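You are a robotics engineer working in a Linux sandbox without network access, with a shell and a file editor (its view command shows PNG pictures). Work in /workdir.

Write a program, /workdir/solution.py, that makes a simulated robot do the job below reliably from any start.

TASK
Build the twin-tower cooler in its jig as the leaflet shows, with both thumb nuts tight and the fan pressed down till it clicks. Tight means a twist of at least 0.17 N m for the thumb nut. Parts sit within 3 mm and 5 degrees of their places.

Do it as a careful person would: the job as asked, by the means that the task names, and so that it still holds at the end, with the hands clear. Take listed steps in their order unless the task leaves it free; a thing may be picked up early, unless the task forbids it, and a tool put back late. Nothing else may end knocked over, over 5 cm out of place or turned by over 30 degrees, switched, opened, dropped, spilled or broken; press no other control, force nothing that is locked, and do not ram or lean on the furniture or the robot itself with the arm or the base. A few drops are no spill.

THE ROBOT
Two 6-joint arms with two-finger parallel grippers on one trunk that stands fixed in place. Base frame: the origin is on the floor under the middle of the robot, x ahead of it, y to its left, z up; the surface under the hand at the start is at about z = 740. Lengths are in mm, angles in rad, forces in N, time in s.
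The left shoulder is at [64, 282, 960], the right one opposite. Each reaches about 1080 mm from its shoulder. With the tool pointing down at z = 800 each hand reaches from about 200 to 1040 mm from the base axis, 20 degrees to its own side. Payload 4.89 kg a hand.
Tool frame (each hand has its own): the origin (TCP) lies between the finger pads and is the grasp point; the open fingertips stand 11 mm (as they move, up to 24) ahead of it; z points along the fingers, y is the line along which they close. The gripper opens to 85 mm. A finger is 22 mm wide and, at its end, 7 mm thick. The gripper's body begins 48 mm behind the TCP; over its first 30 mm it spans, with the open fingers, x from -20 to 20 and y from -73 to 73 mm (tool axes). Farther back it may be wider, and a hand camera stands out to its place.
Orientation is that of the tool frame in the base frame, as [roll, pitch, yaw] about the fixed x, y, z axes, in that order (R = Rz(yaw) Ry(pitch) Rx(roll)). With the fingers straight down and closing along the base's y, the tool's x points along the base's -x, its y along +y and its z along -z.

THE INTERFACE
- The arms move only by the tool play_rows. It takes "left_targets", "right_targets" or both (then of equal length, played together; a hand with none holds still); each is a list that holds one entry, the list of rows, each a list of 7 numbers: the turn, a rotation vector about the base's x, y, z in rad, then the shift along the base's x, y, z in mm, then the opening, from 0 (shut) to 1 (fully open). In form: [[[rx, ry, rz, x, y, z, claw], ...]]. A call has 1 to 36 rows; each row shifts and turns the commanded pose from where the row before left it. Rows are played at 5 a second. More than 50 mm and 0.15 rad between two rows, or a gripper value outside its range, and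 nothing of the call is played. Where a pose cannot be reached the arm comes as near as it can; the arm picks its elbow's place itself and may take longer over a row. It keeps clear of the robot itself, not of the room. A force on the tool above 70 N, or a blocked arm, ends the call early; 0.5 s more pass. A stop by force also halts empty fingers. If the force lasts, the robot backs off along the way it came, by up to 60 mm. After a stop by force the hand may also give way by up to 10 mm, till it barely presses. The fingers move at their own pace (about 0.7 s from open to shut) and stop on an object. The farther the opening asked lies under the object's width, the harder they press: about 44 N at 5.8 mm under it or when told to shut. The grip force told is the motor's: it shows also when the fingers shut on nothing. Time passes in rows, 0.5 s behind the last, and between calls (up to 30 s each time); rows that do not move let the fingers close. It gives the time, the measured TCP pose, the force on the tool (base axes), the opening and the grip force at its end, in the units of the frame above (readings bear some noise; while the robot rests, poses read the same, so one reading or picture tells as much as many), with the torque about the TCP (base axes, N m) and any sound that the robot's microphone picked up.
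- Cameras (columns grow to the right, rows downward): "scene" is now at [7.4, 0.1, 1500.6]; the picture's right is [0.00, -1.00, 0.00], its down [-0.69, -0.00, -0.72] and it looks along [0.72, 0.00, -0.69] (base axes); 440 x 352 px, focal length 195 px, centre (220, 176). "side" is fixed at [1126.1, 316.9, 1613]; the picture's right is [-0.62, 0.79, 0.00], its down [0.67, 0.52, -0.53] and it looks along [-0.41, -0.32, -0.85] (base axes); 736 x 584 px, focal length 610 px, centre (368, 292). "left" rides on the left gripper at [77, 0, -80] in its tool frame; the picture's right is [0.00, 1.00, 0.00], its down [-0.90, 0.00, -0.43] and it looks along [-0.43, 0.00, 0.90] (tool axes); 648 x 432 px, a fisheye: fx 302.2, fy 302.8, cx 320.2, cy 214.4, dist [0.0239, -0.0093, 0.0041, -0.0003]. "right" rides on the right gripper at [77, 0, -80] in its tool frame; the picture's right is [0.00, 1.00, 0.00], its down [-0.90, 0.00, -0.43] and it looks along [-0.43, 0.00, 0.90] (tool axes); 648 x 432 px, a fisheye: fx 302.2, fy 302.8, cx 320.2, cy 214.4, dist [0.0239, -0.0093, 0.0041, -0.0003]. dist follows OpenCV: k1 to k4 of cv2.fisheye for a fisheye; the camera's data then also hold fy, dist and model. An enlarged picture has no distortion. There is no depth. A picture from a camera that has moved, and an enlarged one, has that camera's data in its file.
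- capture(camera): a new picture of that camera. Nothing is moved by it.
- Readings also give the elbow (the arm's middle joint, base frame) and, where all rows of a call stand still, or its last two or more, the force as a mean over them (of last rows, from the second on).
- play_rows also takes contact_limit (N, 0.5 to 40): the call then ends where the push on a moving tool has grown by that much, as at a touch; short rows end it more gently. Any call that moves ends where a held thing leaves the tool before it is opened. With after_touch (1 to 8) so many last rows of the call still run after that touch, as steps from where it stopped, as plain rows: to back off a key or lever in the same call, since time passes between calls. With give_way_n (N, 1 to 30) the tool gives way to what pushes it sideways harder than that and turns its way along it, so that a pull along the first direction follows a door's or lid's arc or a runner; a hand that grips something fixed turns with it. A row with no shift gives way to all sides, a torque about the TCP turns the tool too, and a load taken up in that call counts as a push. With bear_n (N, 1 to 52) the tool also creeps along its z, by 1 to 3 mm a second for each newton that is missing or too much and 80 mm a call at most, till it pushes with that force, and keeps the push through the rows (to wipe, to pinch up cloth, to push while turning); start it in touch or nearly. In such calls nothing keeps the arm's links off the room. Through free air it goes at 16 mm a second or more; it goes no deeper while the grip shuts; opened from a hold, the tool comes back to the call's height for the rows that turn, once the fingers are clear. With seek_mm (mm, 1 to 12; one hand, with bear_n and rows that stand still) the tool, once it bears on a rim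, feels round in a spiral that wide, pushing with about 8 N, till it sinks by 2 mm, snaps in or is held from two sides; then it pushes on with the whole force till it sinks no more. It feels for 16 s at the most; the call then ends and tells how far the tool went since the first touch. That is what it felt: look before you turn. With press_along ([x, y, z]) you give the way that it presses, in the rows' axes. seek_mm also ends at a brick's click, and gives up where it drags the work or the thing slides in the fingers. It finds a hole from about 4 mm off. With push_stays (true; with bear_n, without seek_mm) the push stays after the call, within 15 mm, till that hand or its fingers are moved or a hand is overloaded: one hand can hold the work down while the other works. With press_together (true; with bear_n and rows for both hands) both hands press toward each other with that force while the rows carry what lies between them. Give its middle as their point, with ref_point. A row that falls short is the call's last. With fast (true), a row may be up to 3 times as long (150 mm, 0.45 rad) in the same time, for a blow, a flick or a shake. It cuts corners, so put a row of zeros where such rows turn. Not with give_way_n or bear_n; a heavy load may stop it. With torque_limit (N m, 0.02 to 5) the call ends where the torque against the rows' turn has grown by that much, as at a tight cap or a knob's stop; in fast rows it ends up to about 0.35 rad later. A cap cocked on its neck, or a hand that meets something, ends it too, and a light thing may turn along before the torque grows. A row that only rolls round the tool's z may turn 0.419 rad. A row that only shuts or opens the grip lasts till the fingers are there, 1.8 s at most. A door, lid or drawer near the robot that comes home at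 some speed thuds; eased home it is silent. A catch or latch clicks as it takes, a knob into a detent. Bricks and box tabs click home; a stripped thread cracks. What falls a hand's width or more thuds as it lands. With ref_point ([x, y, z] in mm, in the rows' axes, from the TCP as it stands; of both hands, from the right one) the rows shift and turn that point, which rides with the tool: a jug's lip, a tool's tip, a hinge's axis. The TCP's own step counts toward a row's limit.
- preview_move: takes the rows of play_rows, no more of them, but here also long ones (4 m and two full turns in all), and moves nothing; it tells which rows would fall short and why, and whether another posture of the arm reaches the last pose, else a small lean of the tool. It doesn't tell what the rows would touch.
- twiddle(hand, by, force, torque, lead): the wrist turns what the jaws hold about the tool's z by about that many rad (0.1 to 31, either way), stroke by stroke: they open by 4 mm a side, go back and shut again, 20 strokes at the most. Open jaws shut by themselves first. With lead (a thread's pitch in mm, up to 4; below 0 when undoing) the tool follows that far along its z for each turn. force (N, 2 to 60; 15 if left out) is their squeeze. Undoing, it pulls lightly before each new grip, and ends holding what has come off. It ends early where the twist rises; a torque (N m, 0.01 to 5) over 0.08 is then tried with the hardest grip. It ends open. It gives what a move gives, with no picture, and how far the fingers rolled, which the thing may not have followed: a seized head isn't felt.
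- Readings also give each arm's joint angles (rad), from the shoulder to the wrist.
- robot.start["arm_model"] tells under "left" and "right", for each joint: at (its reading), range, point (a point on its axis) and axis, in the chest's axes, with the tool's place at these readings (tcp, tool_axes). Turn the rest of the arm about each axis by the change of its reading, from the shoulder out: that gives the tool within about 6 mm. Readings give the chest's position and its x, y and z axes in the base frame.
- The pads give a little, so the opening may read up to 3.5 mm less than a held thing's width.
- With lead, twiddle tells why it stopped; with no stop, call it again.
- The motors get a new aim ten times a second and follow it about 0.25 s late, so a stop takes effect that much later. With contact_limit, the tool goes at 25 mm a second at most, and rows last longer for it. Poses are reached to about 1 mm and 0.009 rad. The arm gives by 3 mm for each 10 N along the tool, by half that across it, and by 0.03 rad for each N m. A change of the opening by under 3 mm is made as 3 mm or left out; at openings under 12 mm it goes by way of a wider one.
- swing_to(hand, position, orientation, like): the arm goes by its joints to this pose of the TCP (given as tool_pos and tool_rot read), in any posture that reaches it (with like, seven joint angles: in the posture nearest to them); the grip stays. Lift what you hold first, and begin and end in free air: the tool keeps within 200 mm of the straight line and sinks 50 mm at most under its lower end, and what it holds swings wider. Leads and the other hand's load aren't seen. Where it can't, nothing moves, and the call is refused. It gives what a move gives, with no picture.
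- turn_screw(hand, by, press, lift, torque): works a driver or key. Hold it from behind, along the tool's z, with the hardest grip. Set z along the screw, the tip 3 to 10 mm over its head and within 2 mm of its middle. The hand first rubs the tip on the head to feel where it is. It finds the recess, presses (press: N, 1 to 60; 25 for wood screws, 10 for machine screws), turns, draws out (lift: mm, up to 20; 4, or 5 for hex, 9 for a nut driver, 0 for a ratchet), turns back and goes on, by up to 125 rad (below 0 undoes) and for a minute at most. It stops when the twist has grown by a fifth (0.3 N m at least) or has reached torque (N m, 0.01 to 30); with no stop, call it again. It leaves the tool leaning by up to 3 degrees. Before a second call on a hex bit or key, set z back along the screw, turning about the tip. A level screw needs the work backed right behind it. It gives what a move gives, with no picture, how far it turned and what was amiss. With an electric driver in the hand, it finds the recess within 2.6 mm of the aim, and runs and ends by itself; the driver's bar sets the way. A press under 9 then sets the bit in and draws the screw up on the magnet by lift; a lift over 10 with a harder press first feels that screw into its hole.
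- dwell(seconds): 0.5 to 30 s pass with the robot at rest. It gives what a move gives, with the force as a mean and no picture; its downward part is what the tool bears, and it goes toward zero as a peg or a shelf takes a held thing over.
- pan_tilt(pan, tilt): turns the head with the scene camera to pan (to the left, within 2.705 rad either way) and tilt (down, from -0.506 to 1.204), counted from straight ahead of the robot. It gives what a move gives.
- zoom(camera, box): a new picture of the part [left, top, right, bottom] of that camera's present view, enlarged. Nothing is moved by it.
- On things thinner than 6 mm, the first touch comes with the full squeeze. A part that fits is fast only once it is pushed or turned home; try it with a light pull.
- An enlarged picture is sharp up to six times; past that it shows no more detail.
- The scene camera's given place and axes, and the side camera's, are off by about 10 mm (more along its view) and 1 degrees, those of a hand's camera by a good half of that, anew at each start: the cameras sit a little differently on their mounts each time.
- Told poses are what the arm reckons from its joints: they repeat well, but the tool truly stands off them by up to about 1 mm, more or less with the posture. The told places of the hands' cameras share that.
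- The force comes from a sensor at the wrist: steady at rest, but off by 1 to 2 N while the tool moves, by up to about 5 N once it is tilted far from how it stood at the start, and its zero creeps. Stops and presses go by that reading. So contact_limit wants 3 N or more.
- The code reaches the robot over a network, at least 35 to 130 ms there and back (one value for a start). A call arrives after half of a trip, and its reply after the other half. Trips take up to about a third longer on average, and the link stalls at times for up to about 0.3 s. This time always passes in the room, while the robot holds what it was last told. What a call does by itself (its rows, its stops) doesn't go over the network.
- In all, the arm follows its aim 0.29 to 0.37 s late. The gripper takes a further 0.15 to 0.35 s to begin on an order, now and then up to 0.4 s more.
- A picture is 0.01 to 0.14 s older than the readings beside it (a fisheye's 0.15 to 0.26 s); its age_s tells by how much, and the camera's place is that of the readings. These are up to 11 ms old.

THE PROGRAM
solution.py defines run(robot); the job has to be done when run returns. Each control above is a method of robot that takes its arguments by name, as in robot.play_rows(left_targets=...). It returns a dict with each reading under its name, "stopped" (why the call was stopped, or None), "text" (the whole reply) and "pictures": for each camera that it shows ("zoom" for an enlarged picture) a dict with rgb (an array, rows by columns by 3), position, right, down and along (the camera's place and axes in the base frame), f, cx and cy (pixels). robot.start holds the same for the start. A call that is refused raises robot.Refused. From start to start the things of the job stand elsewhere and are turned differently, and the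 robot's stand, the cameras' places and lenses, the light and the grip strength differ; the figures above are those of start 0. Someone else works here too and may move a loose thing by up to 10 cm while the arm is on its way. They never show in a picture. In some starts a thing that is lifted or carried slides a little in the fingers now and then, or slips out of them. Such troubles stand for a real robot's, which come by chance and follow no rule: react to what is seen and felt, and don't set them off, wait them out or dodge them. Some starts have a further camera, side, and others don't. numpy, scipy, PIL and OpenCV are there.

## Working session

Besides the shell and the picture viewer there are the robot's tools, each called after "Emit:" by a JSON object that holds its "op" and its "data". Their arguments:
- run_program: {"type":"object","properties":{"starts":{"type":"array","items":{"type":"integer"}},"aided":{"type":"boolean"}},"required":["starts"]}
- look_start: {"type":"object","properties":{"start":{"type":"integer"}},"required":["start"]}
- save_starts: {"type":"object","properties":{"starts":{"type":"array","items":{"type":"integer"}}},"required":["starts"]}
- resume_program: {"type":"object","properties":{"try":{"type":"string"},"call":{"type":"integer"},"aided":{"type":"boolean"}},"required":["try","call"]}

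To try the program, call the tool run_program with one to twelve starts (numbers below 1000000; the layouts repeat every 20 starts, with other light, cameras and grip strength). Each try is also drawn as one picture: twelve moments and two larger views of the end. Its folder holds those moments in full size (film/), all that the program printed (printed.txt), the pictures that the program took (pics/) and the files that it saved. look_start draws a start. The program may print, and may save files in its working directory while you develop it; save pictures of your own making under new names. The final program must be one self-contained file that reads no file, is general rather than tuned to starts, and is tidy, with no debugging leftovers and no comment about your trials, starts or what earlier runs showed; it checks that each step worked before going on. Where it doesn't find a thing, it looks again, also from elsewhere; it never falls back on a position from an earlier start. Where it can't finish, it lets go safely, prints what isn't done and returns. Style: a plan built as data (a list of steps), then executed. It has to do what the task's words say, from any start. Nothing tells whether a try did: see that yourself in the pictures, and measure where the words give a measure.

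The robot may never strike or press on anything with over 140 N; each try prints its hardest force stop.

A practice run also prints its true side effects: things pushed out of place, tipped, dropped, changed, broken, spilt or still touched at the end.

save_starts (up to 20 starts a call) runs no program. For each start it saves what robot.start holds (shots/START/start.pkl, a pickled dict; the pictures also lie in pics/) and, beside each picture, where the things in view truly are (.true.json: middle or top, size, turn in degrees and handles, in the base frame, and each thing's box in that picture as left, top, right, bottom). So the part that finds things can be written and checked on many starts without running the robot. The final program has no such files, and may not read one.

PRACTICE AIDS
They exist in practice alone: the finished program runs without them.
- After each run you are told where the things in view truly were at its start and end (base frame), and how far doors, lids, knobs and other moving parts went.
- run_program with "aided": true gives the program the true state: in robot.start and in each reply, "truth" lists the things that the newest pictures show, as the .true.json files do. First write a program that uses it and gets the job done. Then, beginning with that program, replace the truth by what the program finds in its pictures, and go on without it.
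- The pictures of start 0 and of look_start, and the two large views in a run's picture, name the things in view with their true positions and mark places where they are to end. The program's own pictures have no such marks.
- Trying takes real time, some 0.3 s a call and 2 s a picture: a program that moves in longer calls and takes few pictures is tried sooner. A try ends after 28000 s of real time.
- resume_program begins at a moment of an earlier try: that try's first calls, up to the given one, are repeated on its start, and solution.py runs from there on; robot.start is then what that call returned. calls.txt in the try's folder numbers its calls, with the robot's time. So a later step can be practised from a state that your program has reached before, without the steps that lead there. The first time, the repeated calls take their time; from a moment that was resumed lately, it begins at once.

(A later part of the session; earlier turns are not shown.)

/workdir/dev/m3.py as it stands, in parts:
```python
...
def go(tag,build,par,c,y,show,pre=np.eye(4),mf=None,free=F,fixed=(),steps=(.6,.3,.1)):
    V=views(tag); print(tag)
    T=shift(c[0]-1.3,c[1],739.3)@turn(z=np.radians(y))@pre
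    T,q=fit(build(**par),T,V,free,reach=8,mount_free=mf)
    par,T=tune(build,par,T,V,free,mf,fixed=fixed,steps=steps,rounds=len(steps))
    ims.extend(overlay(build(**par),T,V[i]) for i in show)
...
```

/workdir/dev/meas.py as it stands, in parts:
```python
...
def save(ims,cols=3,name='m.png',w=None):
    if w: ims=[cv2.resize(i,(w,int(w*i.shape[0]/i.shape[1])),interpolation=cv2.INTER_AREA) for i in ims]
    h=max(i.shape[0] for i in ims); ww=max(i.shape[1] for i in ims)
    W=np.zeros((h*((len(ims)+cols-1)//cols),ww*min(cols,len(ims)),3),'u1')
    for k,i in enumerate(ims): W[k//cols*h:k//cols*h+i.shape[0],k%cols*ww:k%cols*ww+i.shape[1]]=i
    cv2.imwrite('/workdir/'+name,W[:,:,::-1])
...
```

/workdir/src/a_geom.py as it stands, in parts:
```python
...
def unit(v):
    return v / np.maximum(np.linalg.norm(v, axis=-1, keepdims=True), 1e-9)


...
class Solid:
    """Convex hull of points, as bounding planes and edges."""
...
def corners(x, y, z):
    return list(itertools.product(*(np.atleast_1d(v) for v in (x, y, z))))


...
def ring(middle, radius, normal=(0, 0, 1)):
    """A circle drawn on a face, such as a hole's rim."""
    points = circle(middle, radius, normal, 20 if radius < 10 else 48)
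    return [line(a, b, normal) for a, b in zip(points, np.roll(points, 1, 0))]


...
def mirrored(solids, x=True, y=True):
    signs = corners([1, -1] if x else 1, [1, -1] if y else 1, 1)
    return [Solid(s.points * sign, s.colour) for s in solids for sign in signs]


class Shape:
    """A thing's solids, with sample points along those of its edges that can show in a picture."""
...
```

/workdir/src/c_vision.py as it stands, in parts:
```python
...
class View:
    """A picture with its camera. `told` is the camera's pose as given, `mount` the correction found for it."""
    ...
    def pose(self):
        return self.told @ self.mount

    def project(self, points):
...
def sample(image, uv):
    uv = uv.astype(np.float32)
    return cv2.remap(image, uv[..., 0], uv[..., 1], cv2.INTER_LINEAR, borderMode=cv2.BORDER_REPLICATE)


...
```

View /workdir/m.png

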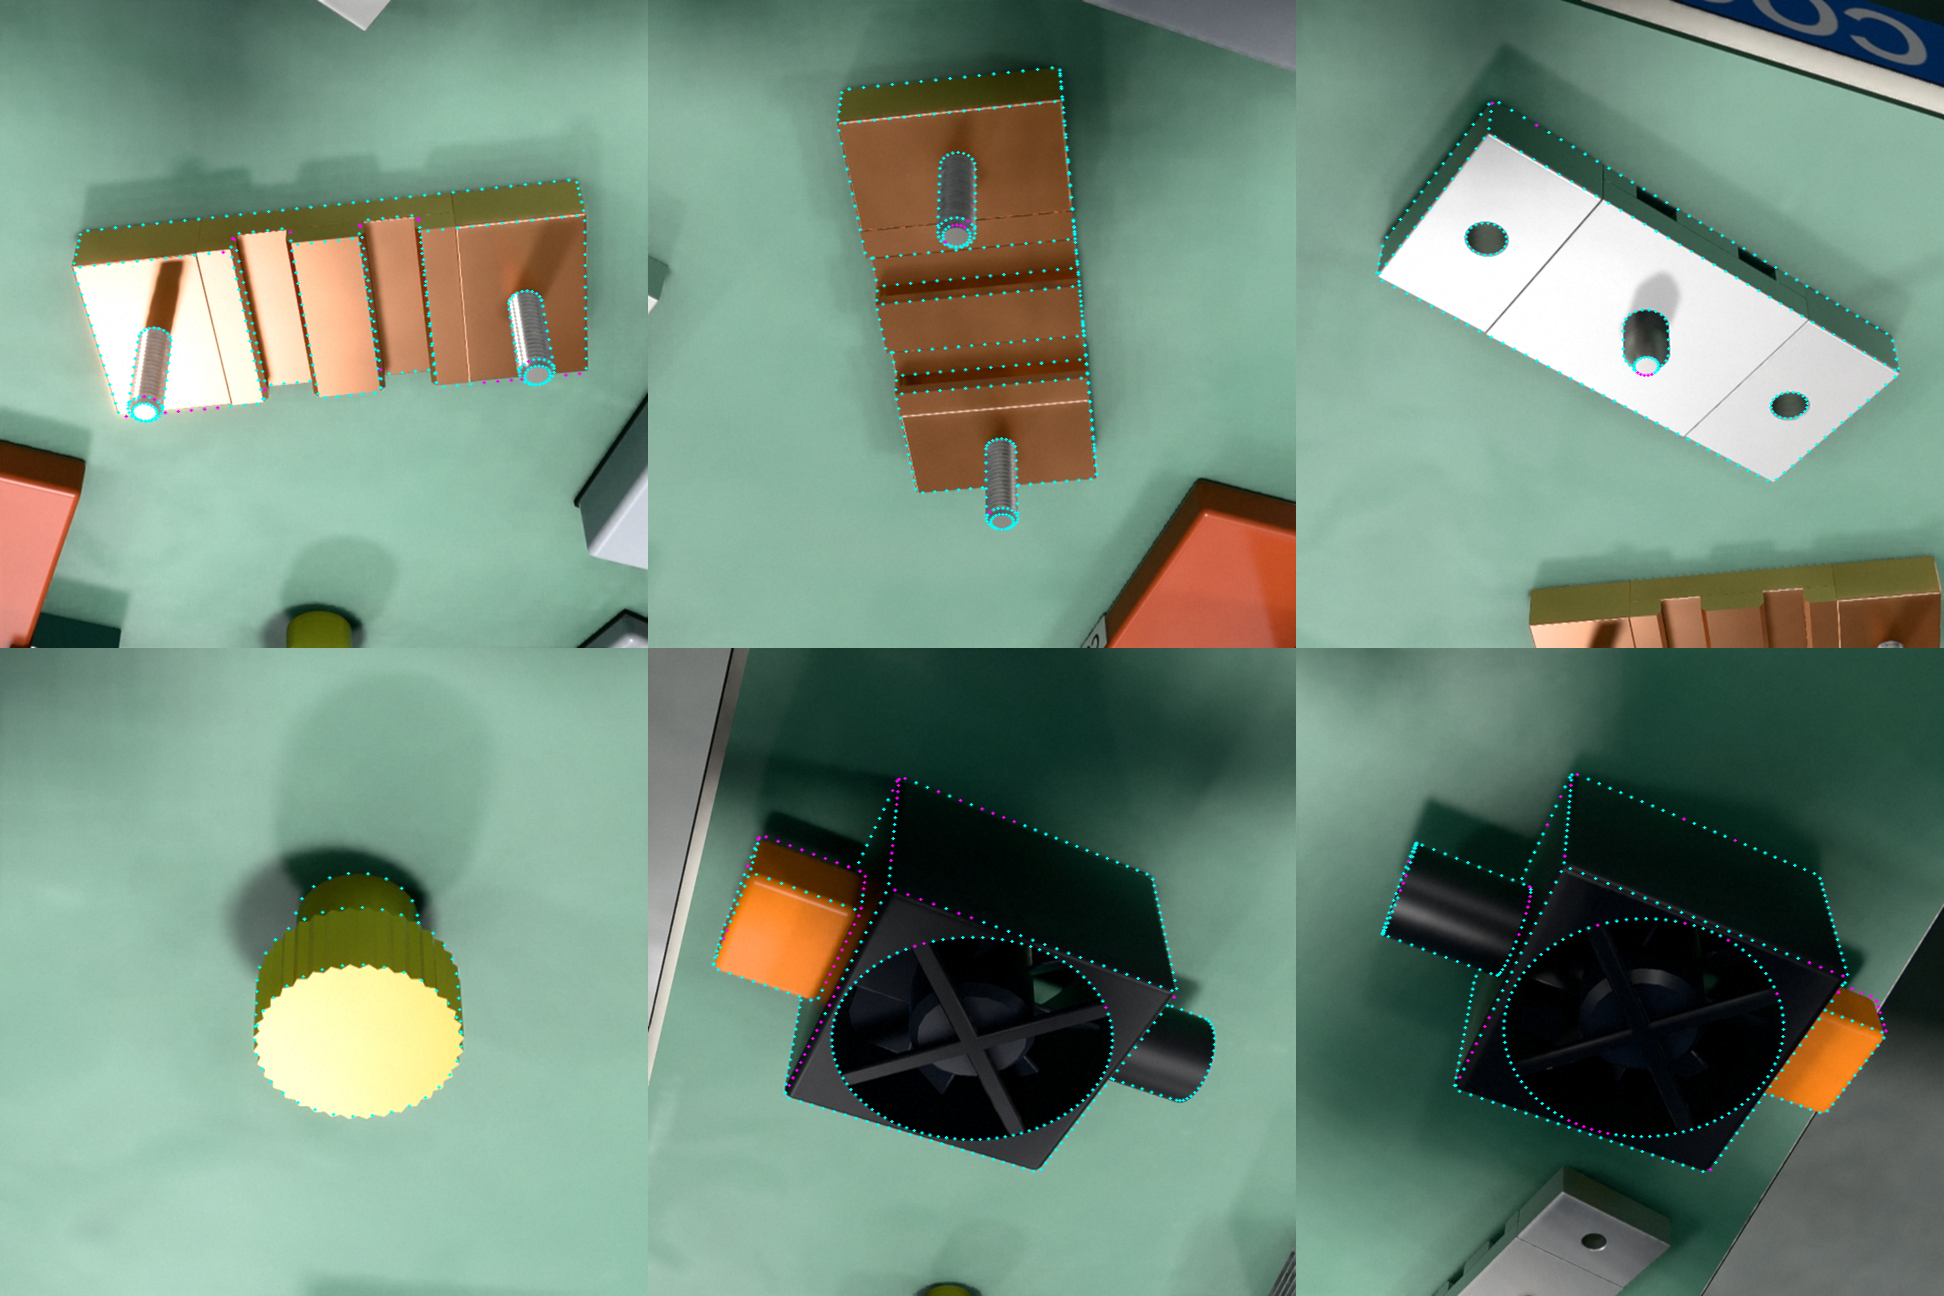

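```bash
cd /workdir && cat > dev/m4.py <<'EOF'
exec(open('/workdir/dev/m3.py').read().split("go('grooved")[0])
def tube(path,r,sides=16):
    path=np.array(path,float); d=unit(np.diff(path,axis=0)); out=[]
    for i in range(len(d)):
        pts=[]
        for j,k in ((i,max(i-1,0)),(i+1,min(i+1,len(d)-1))):
            n=unit(d[i]+d[k]); a=np.arange(sides)[:,None]*2*np.pi/sides
            u=np.cross(n,[0,1,0])/(n@d[i]); pts.append(path[j]+r*1.01*(np.cos(a)*u+np.sin(a)*[0,1,0]))
        out.append(Solid(np.vstack(pts)))
    return out
def pipe(lx,r,c,cone,top,tr):
    return tube([(-lx,0,cone),(-lx,0,r+c),(-lx+c,0,r),(lx-c,0,r),(lx,0,r+c),(lx,0,cone)],r)+[rod(s*lx,0,[(cone,r),(top,tr)],sides=16) for s in (1,-1)]
def post(y0,foot,top,bi=51,bo=59.2,bt=53.2,ti=39,w=23,s0=6.6,s1=15.4,ch=3,cw=1.8):
    so=[Solid(corners((bi,bo),(y0-w,y0+w),(foot,top-ch))+corners((bt,bo),(y0-w,y0+w),top))]
    for lo,hi in ((-w,-s1),(-s0,s0),(s1,w)):
        nar=(y0+(lo if lo==-w else lo+cw),y0+(hi if hi==w else hi-cw))
        so.append(Solid(corners((ti,bi),(y0+lo,y0+hi),(foot,top-ch))+corners((ti,bi),nar,top)))
    return mirrored(so,y=False)
def holder(px,py,pz,top,y0,bi,bo,bt,ya,yb,z,lx,r,c,cone,ptop,tr):
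    P=pipe(lx,r,c,cone,ptop,tr)
    return Shape([box((-px,px),(-py,py),(0,pz)),*post(y0,pz,top,bi,bo,bt),*post(-y0,pz,top,bi,bo,bt),*[Solid(s.points+[0,y,z]) for s in P for y in (ya,yb)]])
def rest(hx,h,pr,ph,pt,pc): return Shape([box((-hx,hx),(-hx,hx),(0,h)),rod(0,0,[(h,pr),(pc,pr),(ph,pt)])])
def pack(hx,hy,h,sy,r0,r1,d): return Shape([box((-hx,hx),(-hy,hy),(0,h))],[e for s in (1,-1) for e in ring((0,s*sy,h),r1)+ring((0,s*sy,h-d),r0)])
def cover(hx,hy,h): return Shape([box((-hx,hx),(-hy,hy),(0,h))])
go('pipe holder',holder,dict(px=64,py=58,pz=7,top=40,y0=33,bi=51,bo=59.2,bt=53.2,ya=-44,yb=22,z=7,lx=46.7,r=4,c=10,cone=101,ptop=109,tr=1.8),(696,405),-103,[0,1,3])
go('fan rest',rest,dict(hx=36,h=16,pr=4,ph=26,pt=2.1,pc=23),(560,365),-90,[],steps=(.4,.15))
go('fin pack',pack,dict(hx=25,hy=27.6,h=30,sy=11,r0=4.5,r1=6,d=0.05),(479,-146),-82,[1,3],mf=[5,5,5,.01,.01,.01],fixed=('d','hx','h'))
go('tower cover',cover,dict(hx=25,hy=28,h=14),(617,-298),-6,[1])
save(ims)
EOF
time python3 dev/m4.py
```

```text
pipe holder
0 0.675 [694.64 405.13 739.23] -103.13 {'px': 64.0, 'py': 58.0, 'pz': 7.6, 'top': 40.0, 'y0': 33.0, 'bi': 50.4, 'bo': 59.2, 'bt': 52.6, 'ya': -44.0, 'yb': 22.0, 'z': 7.6, 'lx': 46.1, 'r': 4.0, 'c': 8.8, 'cone': 99.8, 'ptop': 107.8, 'tr': 1.8}
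1 0.719 [694.53 405.1  739.27] -103.12 {'px': 64.3, 'py': 58.0, 'pz': 8.2, 'top': 40.0, 'y0': 33.0, 'bi': 50.7, 'bo': 58.9, 'bt': 52.9, 'ya': -44.3, 'yb': 22.0, 'z': 7.6, 'lx': 46.1, 'r': 3.7, 'c': 8.8, 'cone': 98.9, 'ptop': 107.8, 'tr': 1.8}
2 0.728 [694.56 405.1  739.23] -103.12 {'px': 64.3, 'py': 58.1, 'pz': 8.1, 'top': 40.1, 'y0': 33.0, 'bi': 50.6, 'bo': 59.0, 'bt': 52.8, 'ya': -44.4, 'yb': 21.9, 'z': 7.6, 'lx': 46.0, 'r': 3.8, 'c': 8.7, 'cone': 98.6, 'ptop': 107.8, 'tr': 1.8}
fan rest
0 0.666 [558.69 364.98 737.91] -90.1 {'hx': 36.0, 'h': 16.0, 'pr': 4.0, 'ph': 27.2, 'pt': 2.1, 'pc': 23.8}
1 0.679 [558.69 364.98 737.9 ] -90.1 {'hx': 36.15, 'h': 15.85, 'pr': 4.0, 'ph': 27.35, 'pt': 1.95, 'pc': 23.65}
fin pack
0 0.696 [ 479.16 -145.43  740.04] -82.1 {'hx': 25, 'hy': 27.6, 'h': 30, 'sy': 11.0, 'r0': 5.7, 'r1': 5.4, 'd': 0.05}
1 0.762 [ 479.18 -145.4   740.28] -82.05 {'hx': 25, 'hy': 27.6, 'h': 30, 'sy': 11.0, 'r0': 5.7, 'r1': 5.7, 'd': 0.05}
2 0.766 [ 479.17 -145.41  740.25] -82.02 {'hx': 25, 'hy': 27.5, 'h': 30, 'sy': 11.0, 'r0': 5.7, 'r1': 5.7, 'd': 0.05}
tower cover
0 0.787 [ 617.14 -297.22  739.99] -6.8 {'hx': 25.0, 'hy': 28.0, 'h': 14.0}
1 0.787 [ 617.14 -297.22  739.99] -6.8 {'hx': 24.7, 'hy': 27.7, 'h': 14.0}
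2 0.817 [ 617.11 -297.26  739.91] -6.79 {'hx': 24.8, 'hy': 27.8, 'h': 14.0}
real	1m27.554s
user	1m26.487s
sys	0m0.218s
```

View /workdir/m.png

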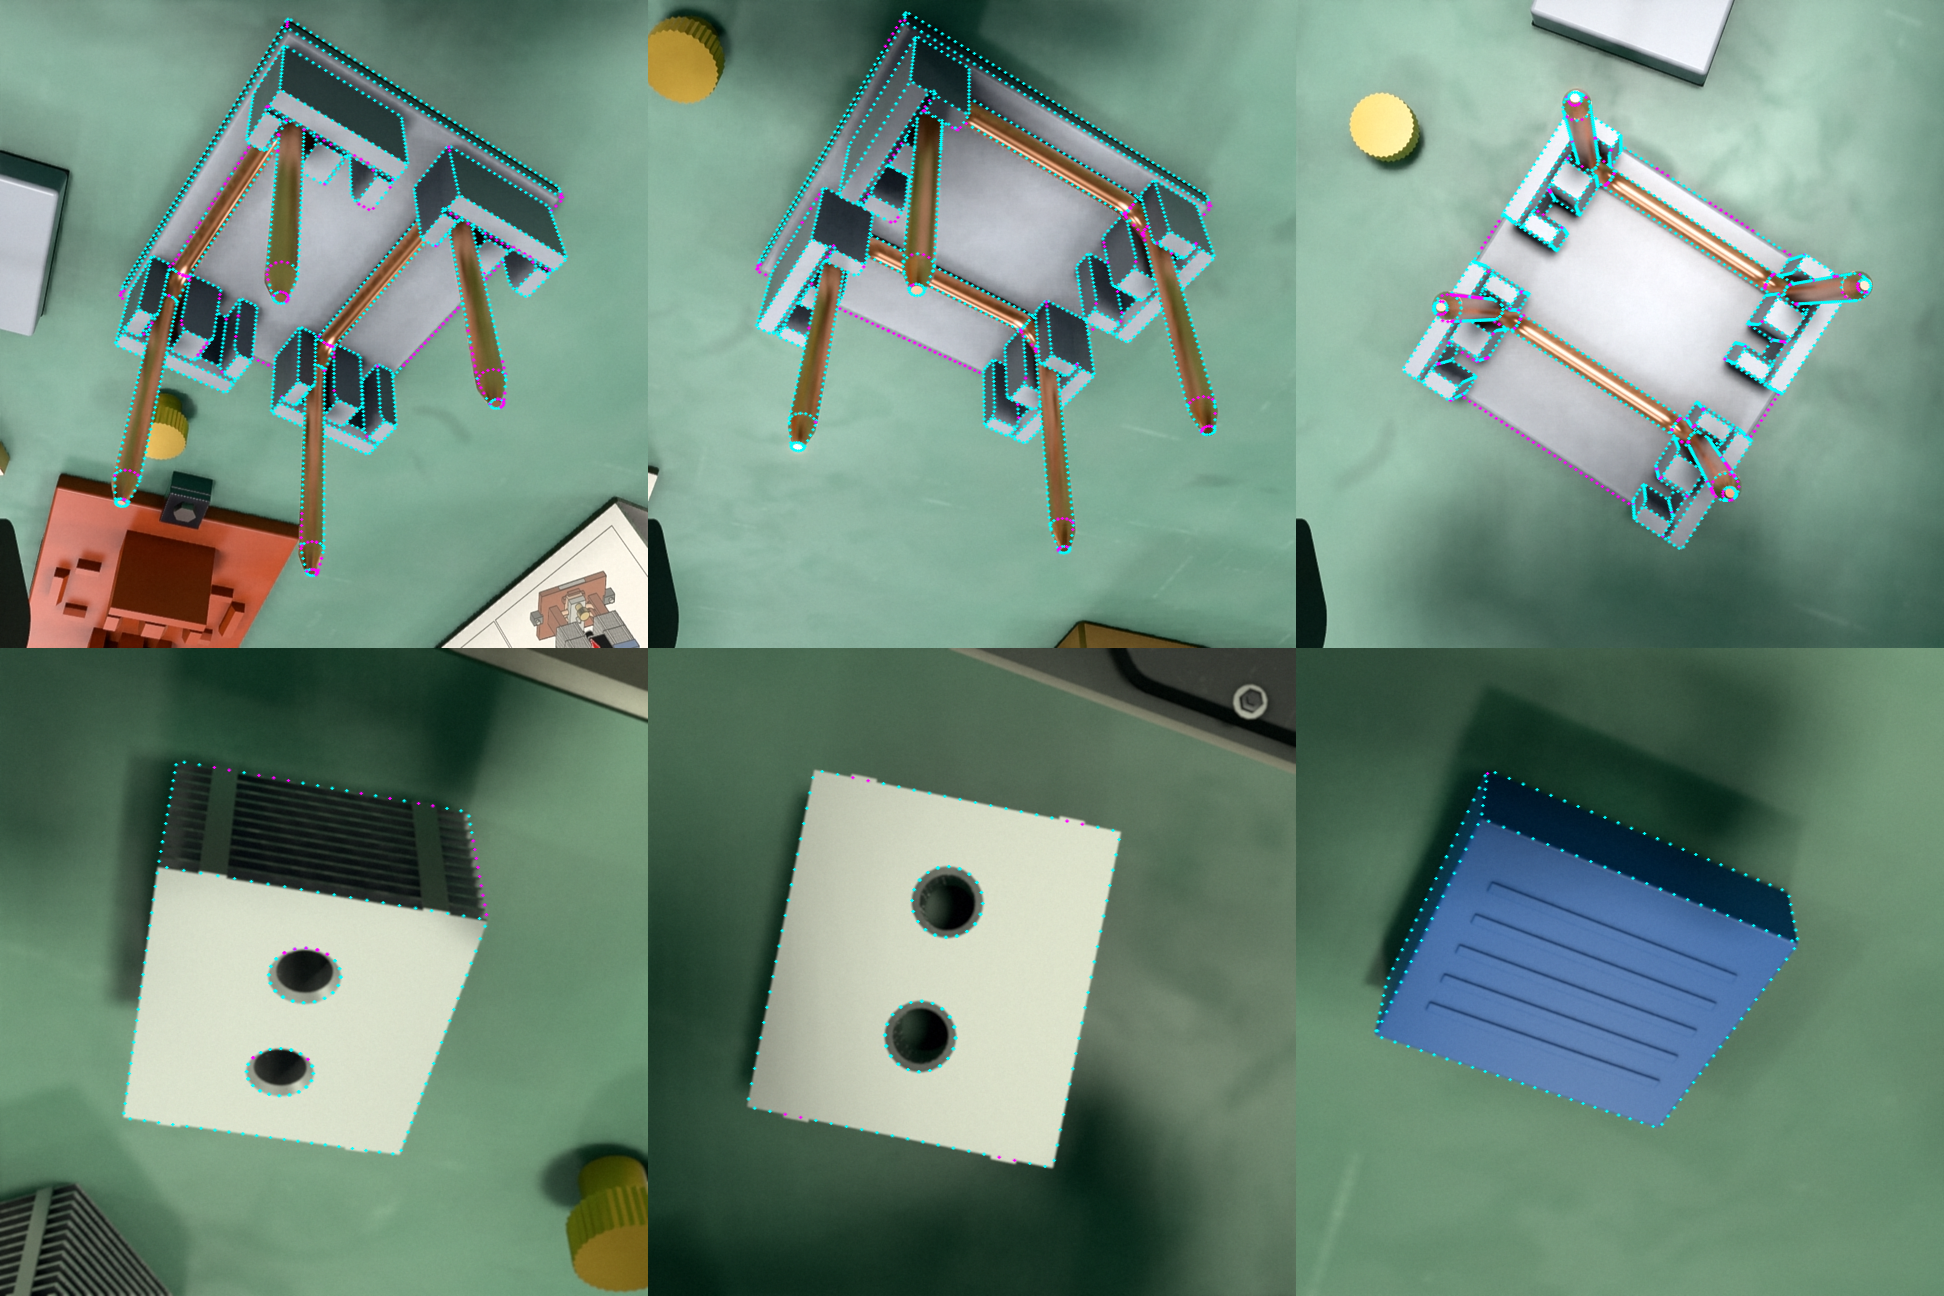

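```bash
cd /workdir && cat > dev/col.py <<'EOF'
exec(open('/workdir/dev/meas.py').read())
import json, collections
S=collections.defaultdict(list)
for s in range(20):
    d=pickle.load(open(f'shots/{s}/start.pkl','rb'))
    v=View(d['pictures']['scene'],np.eye(4))
    X,Y=np.meshgrid(np.arange(350,1100,5.),np.arange(-350,450,5.))
    f=sample(v.features,v.project(np.dstack([X,Y,0*X+755])))
    red=cv2.blur((f[...,1]/1.2>0.45).astype('f4'),(21,27)); i=np.unravel_index(cv2.GaussianBlur(red,(0,0),4).argmax(),red.shape); jig=np.array([X[i],Y[i]])
    allt={}
    for cam in ('scene','left','right','side'):
        for t in json.load(open(f'shots/{s}/pics/000_{cam}.true.json'))['things']: allt[(t['name'],*t['centre'])]=t
    P=np.array([t['centre'][:2] for t in allt.values() if 'leaf' not in t['name'] and 'carton' not in t['name']])-jig
    print(s,jig,round(red[i],2),P.min(0),P.max(0),[(t['name'],t['centre'][:2]-jig,t['size'],t['yaw']) for t in allt.values() if 'leaf' in t['name'] or 'carton' in t['name']])
    for h in ('left','right'):
        v=View(d['pictures'][h],np.eye(4))
        tab=sample(v.features,v.project(np.dstack(np.meshgrid(jig[0]+np.arange(-150,100,10.),jig[1]+np.arange(-400,400,10.),740)).reshape(1,-1,3)))[0]/[1,1.2,.8]
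        S['table'].append(np.median(tab,0)); S['table90'].append(np.percentile(tab[tab[:,1]<-0.05],90,axis=0))
        for t in json.load(open(f'shots/{s}/pics/000_{h}.true.json'))['things']:
            c=np.array(t['centre']); c[2]={'grooved base':750,'clamp block':750,'fan rest':756,'pipe holder':748}.get(t['name'],t['foot_top_z'][1])
            if np.linalg.norm(c[:2]-v.pose[:2,3])>300 or 'u-sh' in t['name']: continue
            r=4 if 'nut' in t['name'] else 12
            g=np.dstack(np.meshgrid(np.linspace(-r,r,7),np.linspace(-r,r,7),0)).reshape(1,-1,3)+c
            S[t['name']].append(np.median(sample(v.features,v.project(g))[0],0)/[1,1.2,.8])
        if np.linalg.norm(jig-v.pose[:2,3])<300: S['jig'].append(np.median(sample(v.features,v.project(g-c+[*jig,750]))[0],0)/[1,1.2,.8])
for k,a in S.items():
    a=np.array(a); print('%-14s'%k,len(a),'L',np.percentile(np.exp(a[:,0])-25,[0,10,50,90,100]).round(),'u',np.percentile(a[:,1],[0,10,50,90,100]),'v',np.percentile(a[:,2],[0,10,50,90,100]))
EOF
python3 dev/col.py
```

```text
0 [820.  40.] 0.27 [-180. -403.] [167. 232.] []
1 [660. 155.] 0.81 [-174. -380.] [194. 266.] []
2 [655. 160.] 0.32 [-160. -440.] [115. 231.] [('cooler leaflet', array([275.,   4.]), [420.0, 193.0, 265.0], -84.0)]
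3 [745.  85.] 0.49 [-157. -389.] [169. 279.] []
4 [805.   5.] 0.45 [-162. -442.] [189. 231.] []
5 [770. 160.] 0.38 [-185. -347.] [169. 257.] []
6 [765. -35.] 0.66 [-195. -346.] [104. 297.] []
7 [635.  90.] 0.63 [-221. -306.] [111. 281.] [('cooler leaflet', array([285.,  -4.]), [420.0, 193.0, 265.0], -83.0)]
8 [725. -10.] 0.19 [-220. -419.] [130. 252.] []
9 [725. -20.] 0.99 [-165. -296.] [108. 295.] []
10 [690.  80.] 0.17 [-193. -331.] [109. 267.] []
11 [660.  55.] 0.29 [-196. -410.] [115. 245.] []
12 [625. -15.] 0.15 [-210. -259.] [134. 244.] []
13 [660. -65.] 0.47 [-146. -385.] [131. 260.] []
14 [640.  50.] 0.08 [-175. -373.] [119. 215.] [('cooler leaflet', array([320.,  -8.]), [420.0, 193.0, 265.0], -83.0)]
15 [700. 100.] 0.71 [-182. -418.] [181. 285.] []
16 [785. -10.] 0.88 [-169. -322.] [173. 257.] []
17 [665.  70.] 0.34 [-148. -437.] [213. 225.] [('cooler leaflet', array([311., -12.]), [420.0, 193.0, 265.0], -81.0)]
18 [725. 125.] 0.27 [-193. -367.] [196. 274.] []
19 [670. 165.] 0.47 [-197. -463.] [195. 250.] []
table          40 L [120. 125. 151. 178. 205.] u [-0.28 -0.24 -0.19 -0.14 -0.11] v [-0.2  -0.19 -0.13 -0.09 -0.06]
table90        40 L [144. 156. 177. 205. 225.] u [-0.18 -0.16 -0.14 -0.09 -0.08] v [-0.17 -0.16 -0.09  0.01  0.07]
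clamp block    25 L [174. 192. 233. 254. 255.] u [-0.06 -0.04 -0.    0.04  0.06] v [-0.09 -0.07 -0.02  0.    0.01]
tower fan      16 L [11. 15. 35. 48. 71.] u [-0.08 -0.05 -0.01  0.07  0.08] v [-0.12 -0.09  0.02  0.06  0.08]
fan rest       20 L [ 12. 100. 169. 223. 231.] u [-0.1  -0.07 -0.03  0.02  0.03] v [-0.12 -0.04  0.02  0.05  0.06]
pipe holder    17 L [104. 140. 172. 218. 236.] u [-0.1  -0.07 -0.02  0.02  0.05] v [-0.06 -0.04  0.02  0.05  0.06]
grooved base   19 L [ 90.  96. 118. 171. 196.] u [0.2  0.26 0.33 0.38 0.4 ] v [-0.46 -0.39 -0.28 -0.23 -0.16]
fin pack       51 L [139. 190. 244. 254. 255.] u [-0.04 -0.02  0.    0.06  0.08] v [-0.1  -0.08 -0.03  0.    0.01]
tower cover    37 L [ 73.  93. 142. 177. 218.] u [-0.77 -0.61 -0.33 -0.13 -0.05] v [0.15 0.27 0.41 0.51 0.55]
thumb nut      34 L [ 64.  96. 163. 228. 243.] u [-0.12  0.01  0.12  0.21  0.26] v [-1.1  -0.89 -0.64 -0.16 -0.13]
jig            14 L [ 69.  97. 145. 176. 186.] u [-0.25 -0.21 -0.13  0.59  0.64] v [-0.39 -0.32 -0.15 -0.06 -0.03]
```

```bash
cd /workdir; ls; ls src dev runs; cat src/a_geom.py; cat src/b_models.py; cat src/c_vision.py
```

```text
ana0.py
dev
m.png
m2.png
mont.py
pics
runs
shots
solution.py
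src
start0
dev:
a1.py
cal.pkl
cal2.pkl
col.py
lib0.py
m1.py
m2.py
m3.py
m4.py
meas.py

runs:
002_start0
003_start6
004_start0
005_start0
006_start19
007_start19

src:
a_geom.py
b_models.py
c_vision.py
import itertools

import cv2
import numpy as np
from scipy.ndimage import maximum_filter
from scipy.spatial import ConvexHull
from scipy.spatial.transform import Rotation

# ---------------------------------------------------------------- poses (4 x 4, mm and rad)

TABLE = 740.0
HANDS = ('left', 'right')


def frame(pos=(0, 0, 0), rot=None):
    T = np.eye(4)
    T[:3, 3] = pos
    if rot is not None:
        T[:3, :3] = rot
    return T


def shift(x=0.0, y=0.0, z=0.0):
    return frame((x, y, z))


def turn(x=0.0, y=0.0, z=0.0):
    """The turn by a rotation vector."""
    return frame(rot=Rotation.from_rotvec([x, y, z]).as_matrix())


def inv(T):
    return frame(-T[:3, :3].T @ T[:3, 3], T[:3, :3].T)


def apply(T, points):
    return np.asarray(points, float) @ T[:3, :3].T + T[:3, 3]


def turn_between(A, B):
    """Rotation vector, in base axes, that takes the orientation of A to that of B."""
    return Rotation.from_matrix(B[:3, :3] @ A[:3, :3].T).as_rotvec()


def angle_between(A, B):
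    return np.linalg.norm(turn_between(A, B))


def distance(A, B):
    return np.linalg.norm(A[:3, 3] - B[:3, 3])


def heading(T):
    return np.arctan2(T[1, 0], T[0, 0])


def unit(v):
    return v / np.maximum(np.linalg.norm(v, axis=-1, keepdims=True), 1e-9)


def wrap(angle):
    return (angle + np.pi) % (2 * np.pi) - np.pi


DOWN = turn(y=np.pi)


# ---------------------------------------------------------------- shapes made of convex solids

class Solid:
    """Convex hull of points, as bounding planes and edges."""

    def __init__(self, points, colour=None):
        self.points, self.colour = np.array(points, float), colour
        hull = ConvexHull(self.points)
        self.planes = np.unique(hull.equations.round(5), axis=0)
        self.middle = self.points.mean(0)
        self.radius = np.linalg.norm(self.points - self.middle, axis=1).max()
        self.edges = []
        for i, corners in enumerate(hull.simplices):
            for k, j in enumerate(hull.neighbors[i]):
                n1, n2 = hull.equations[i, :3], hull.equations[j, :3]
                if i < j and n1 @ n2 < 0.9999:
                    self.edges.append((*self.points[np.delete(corners, k)], n1, n2))

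    def depth(self, points):
        """How far points lie outside; below zero inside."""
        return (points @ self.planes[:, :3].T + self.planes[:, 3]).max(-1)

    def entry(self, starts, rays, grow):
        """Share of each ray after which it enters the solid; infinite where it misses."""
        room = grow - starts @ self.planes[:, :3].T - self.planes[:, 3]
        rate = rays @ self.planes[:, :3].T
        t = room / np.where(np.abs(rate) < 1e-9, 1e-9, rate)
        enter = np.where(rate <= -1e-9, t, 0).max(1).clip(0)
        leave = np.where(rate > -1e-9, t, 1).min(1).clip(None, 1)
        return np.where(enter < leave, enter, np.inf)


def corners(x, y, z):
    return list(itertools.product(*(np.atleast_1d(v) for v in (x, y, z))))


def box(x, y, z, colour=None):
    return Solid(corners(x, y, z), colour)


def circle(middle, radius, axis=(0, 0, 1), sides=20):
    axis = unit(np.array(axis, float))
    u = unit(np.cross(axis, (0, 1, 0) if abs(axis[1]) < 0.9 else (1, 0, 0)))
    a = np.arange(sides)[:, None] * 2 * np.pi / sides
    return np.array(middle) + 1.006 * radius * (np.cos(a) * u + np.sin(a) * np.cross(axis, u))


def rod(x, y, profile, colour=None, sides=20):
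    """Upright turned solid; the profile lists (height, radius)."""
    return Solid(np.vstack([circle((x, y, z), r, sides=sides) for z, r in profile]), colour)


def ring(middle, radius, normal=(0, 0, 1)):
    """A circle drawn on a face, such as a hole's rim."""
    points = circle(middle, radius, normal, 20 if radius < 10 else 48)
    return [line(a, b, normal) for a, b in zip(points, np.roll(points, 1, 0))]


def line(a, b, normal=(0, 0, 1)):
    return tuple(np.array(v, float) for v in (a, b, normal, normal))


def mirrored(solids, x=True, y=True):
    signs = corners([1, -1] if x else 1, [1, -1] if y else 1, 1)
    return [Solid(s.points * sign, s.colour) for s in solids for sign in signs]


class Shape:
    """A thing's solids, with sample points along those of its edges that can show in a picture."""

    def __init__(self, solids, marks=(), spacing=2.5):
        self.solids = solids
        self.points = np.vstack([s.points for s in solids])
        self.middle = (self.points.min(0) + self.points.max(0)) / 2
        self.radius = np.linalg.norm(self.points - self.middle, axis=1).max()
        rows = []
        for a, b, n1, n2 in [e for s in solids for e in s.edges] + list(marks):
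            length = np.linalg.norm(b - a)
            count = int(np.ceil(length / spacing))
            crease = n1 @ n2 < 0.85 or n1 @ n2 > 0.9999
            rows += [[*(a + (b - a) * (k + 0.5) / count), *unit(b - a), *n1, *n2, crease, length / count / spacing]
                     for k in range(count)]
        rows = np.array(rows)
        at, n1, n2 = rows[:, 0:3], rows[:, 6:9], rows[:, 9:12]
        dot = (n1 * n2).sum(1, keepdims=True)
        past1, past2 = unit(n2 - dot * n1), unit(n1 - dot * n2)
        flush1 = self.inside(at + 0.3 * past1 - 0.05 * n1) & ~self.inside(at + 0.3 * past1 + 0.05 * n1)
        flush2 = self.inside(at + 0.3 * past2 - 0.05 * n2) & ~self.inside(at + 0.3 * past2 + 0.05 * n2)
        seam = (flush1 | flush2) & (dot[:, 0] < 0.9999)
        rows = rows[~seam]
        self.at, self.along, self.n1, self.n2 = np.split(rows[:, :12], 4, axis=1)
        self.crease, self.weight = rows[:, 12] > 0, rows[:, 13]

    def depth(self, points):
        return np.min([s.depth(points) for s in self.solids], axis=0)

    def inside(self, points):
        return self.depth(points) < 0

    def entries(self, starts, rays, grow=0.0):
        """For each solid and ray, the share of the ray after which it enters."""
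        out = np.full((len(self.solids), len(starts)), np.inf)
        for i, solid in enumerate(self.solids):
            near = np.linalg.norm(np.cross(solid.middle - starts, unit(rays)), axis=1) < solid.radius + 2 * abs(grow)
            if near.any():
                out[i, near] = solid.entry(starts[near], rays[near], grow)
        return out

    def hides(self, points, eye, grow):
        return np.isfinite(self.entries(points, eye - points, grow)).any(0)


# ---------------------------------------------------------------- the things; origin under their middle

def slotted_post(y0, foot, top, colour):
    """Back wall and three teeth that guide the legs of two pipes."""
    solids = [Solid(corners((51.6, 60), (y0 - 23, y0 + 23), (foot, top - 4)) + corners((54, 60), (y0 - 23, y0 + 23), top), colour)]
    for low, high in ((-23, -15.6), (-6.4, 6.4), (15.6, 23)):
        narrow = (y0 + (low if low == -23 else low + 1.8), y0 + (high if high == 23 else high - 1.8))
        solids.append(Solid(corners((39, 51.6), (y0 + low, y0 + high), (foot, top - 4)) + corners((39, 51.6), narrow, top), colour))
    return mirrored(solids, y=False)


JIG = Shape([box((-78, 78), (-60, 60), (0, 10), 'red'), *slotted_post(0, 10, 50, 'red'),
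             *mirrored([Solid(corners((18.6, 26), (30, 42), (10, 12)) + corners((21, 26), (30, 42), 16), 'red')]),
             *mirrored([Solid(corners((-14, 14), (44.6, 52), (10, 12)) + corners((-14, 14), (47, 52), 16), 'red')], x=False),
             *mirrored([box((74, 97), (-9.5, 9.5), (0, 15), 'grey')], y=False)])
# ---------------------------------------------------------------- pictures and edge fitting

class View:
    """A picture with its camera. `told` is the camera's pose as given, `mount` the correction found for it."""

    def __init__(self, picture, mount, blockers=()):
        self.picture, self.mount, self.blockers = picture, mount, list(blockers)
        axes = np.column_stack([picture[k] for k in ('right', 'down', 'along')])
        self.told = frame(picture['position'], Rotation.from_matrix(axes).as_matrix())
        rgb = cv2.GaussianBlur(np.asarray(picture['rgb'], np.float32), (0, 0), 0.7)
        self.rgb = rgb
        r, g, b = np.moveaxis(np.log(rgb + 25), 2, 0)
        self.features = np.dstack([(r + 2 * g + b) / 4, 1.2 * (r - g), 0.8 * (b - g)])
        self.size = np.array(rgb.shape[1::-1])

    @property
    def pose(self):
        return self.told @ self.mount

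    def project(self, points):
        p = self.picture
        q = apply(inv(self.pose), points)
        xy = q[..., :2] / np.maximum(q[..., 2:], 1e-3)
        if p.get('model') == 'fisheye':
            r = np.maximum(np.linalg.norm(xy, axis=-1, keepdims=True), 1e-9)
            a = np.arctan(r)
            xy = xy / r * a * np.polyval([*np.array(p['dist'])[::-1], 1], a * a)
        return xy * [p['f'], p.get('fy', p['f'])] + [p['cx'] - 0.5, p['cy'] - 0.5]

    def contains(self, uv, margin=3):
        return ((uv > margin) & (uv < self.size - 1 - margin)).all(-1)

    def clear(self, points, others=()):
        """Which points lie in the picture with nothing known in front of them."""
        ok = self.contains(self.project(points))
        for shape, T in [*self.blockers, *others]:
            back = inv(T)
            ok[ok] = ~shape.hides(apply(back, points[ok]), apply(back, self.pose[:3, 3]), 0.8)
        return ok


def sample(image, uv):
    uv = uv.astype(np.float32)
    return cv2.remap(image, uv[..., 0], uv[..., 1], cv2.INTER_LINEAR, borderMode=cv2.BORDER_REPLICATE)


class Edges:
    """The edges of a posed shape that one view should show, and the steps in the picture across each."""

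    def __init__(self, shape, T, view, reach, others=()):
        eye = apply(inv(T), view.pose[:3, 3])
        sight = unit(eye - shape.at)
        front1, front2 = (shape.n1 * sight).sum(1) > 0, (shape.n2 * sight).sum(1) > 0
        shown = np.where(shape.crease, front1 | front2, front1 ^ front2)
        shown[shown] = ~shape.hides(shape.at[shown], eye, -0.12)
        shown[shown] = apply(T, shape.at[shown])[:, 2] > TABLE - 3
        self.whole = shape.weight[shown].sum()
        shown[shown] = view.clear(apply(T, shape.at[shown]), others)
        self.view, self.index = view, np.flatnonzero(shown)
        self.local = shape.at[shown]
        if not len(self.local):
            return
        points = apply(T, self.local)
        self.uv = view.project(points)
        rate = np.stack([(view.project(points + 0.1 * e) - self.uv) / 0.1 for e in np.eye(3)], -1)
        along = np.einsum('nij,nj->ni', rate, shape.along[shown] @ T[:3, :3].T)
        self.across = unit(along[:, ::-1] * [1, -1])
        self.slope = np.einsum('ni,nij->nj', self.across, rate)
        self.scale = np.median(np.linalg.norm(self.slope, axis=1))
        self.weight = shape.weight[shown] * np.minimum(1, 1.3 * np.linalg.norm(along, axis=1) / self.scale)
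        self.span = int(np.ceil(reach * self.scale)) + 3
        offsets = np.arange(-self.span - 1, self.span + 2)
        grid = self.uv[:, None] + offsets[None, :, None] * self.across[:, None]
        stride = np.clip(0.5 * self.scale, 0.8, 1.5)
        profile = np.mean([sample(view.features, grid + k * stride * unit(along)[:, None]) for k in (-2, -1, 0, 1, 2)], 0)
        self.steps = np.linalg.norm(profile[:, 2:] - profile[:, :-2], axis=2)
        low, mid, high = self.steps[:, :-2], self.steps[:, 1:-1], self.steps[:, 2:]
        place = offsets[2:-2] + 0.5 * (low - high) / np.minimum(low - 2 * mid + high, -1e-6)
        strength = np.where((mid > low) & (mid >= high), mid ** 2 / (mid ** 2 + 0.1 ** 2), 0)
        best = np.argsort(-strength, 1)[:, :6]
        self.places = np.take_along_axis(place, best, 1)
        self.strengths = np.take_along_axis(strength, best, 1)

    def match(self, T, blur):
        """Miss (px) of each edge point from the steps near it, and how much that is to be trusted."""
        moved = ((self.view.project(apply(T, self.local)) - self.uv) * self.across).sum(1)
        misses = self.places - moved[:, None]
        sigma = np.hypot(blur * self.scale, 0.7)
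        likely = self.strengths * np.exp(-0.5 * (misses / sigma) ** 2)
        total = likely.sum(1) + 1e-9
        return (likely * misses).sum(1) / total, total / (total + 0.15)

    def jacobian(self, T, pivot):
        points = apply(T, self.local)
        return np.hstack([self.slope, np.cross(points - pivot, self.slope)])


def nudged(T, step, pivot):
    return shift(*(pivot + step[:3])) @ turn(*step[3:]) @ shift(*-pivot) @ T


def fit(shape, T, views, free, reach=3.0, others=(), mount_free=None):
    """Pose at which the shape's edges best meet the pictures, with the share of them that is borne out.

    The columns of `free` are the motions allowed (shift and turn in base axes), each as large as it is
    unsure. With `mount_free` the camera's correction, which the views share, is found along with it.
    """
    free = np.diag(free) if np.ndim(free) == 1 else free
    mount_free = np.zeros(6) if mount_free is None else np.asarray(mount_free)
    n = free.shape[1]
    gone = np.zeros(n + 6)
    sets = []
    for blur in (reach / 2, reach / 4, min(reach / 8, 0.3)):
        sets = [e for e in (Edges(shape, T, v, max(2.5 * blur, 1.0), others) for v in views) if len(e.local)]
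        for sharpness in (1, 1, 0.8, 0.8, 0.6, 0.6):
            pivot = apply(T, shape.middle)
            lhs, rhs = np.eye(n + 6), -gone
            for e in sets:
                miss, trust = e.match(T, blur * sharpness)
                camera = e.view.pose
                by_camera = -e.jacobian(T, camera[:3, 3]) @ np.kron(np.eye(2), camera[:3, :3])
                J = np.hstack([e.jacobian(T, pivot) @ free, by_camera * mount_free])
                w = trust * e.weight / 4
                lhs, rhs = lhs + (J.T * w) @ J, rhs + (J.T * w) @ miss
            step = np.linalg.solve(lhs, rhs)
            gone += step
            T = nudged(T, free @ step[:n], pivot)
            if mount_free.any():
                change = step[n:] * mount_free
                views[0].mount[:] = views[0].mount @ shift(*change[:3]) @ turn(*change[3:])
    seen = sum(e.weight.sum() for e in sets)
    if seen < 0.15 * sum(e.whole for e in sets) + 3:
        return T, 0.0
    return T, sum((e.match(T, 0.2)[1] * e.weight).sum() for e in sets) / seen
```

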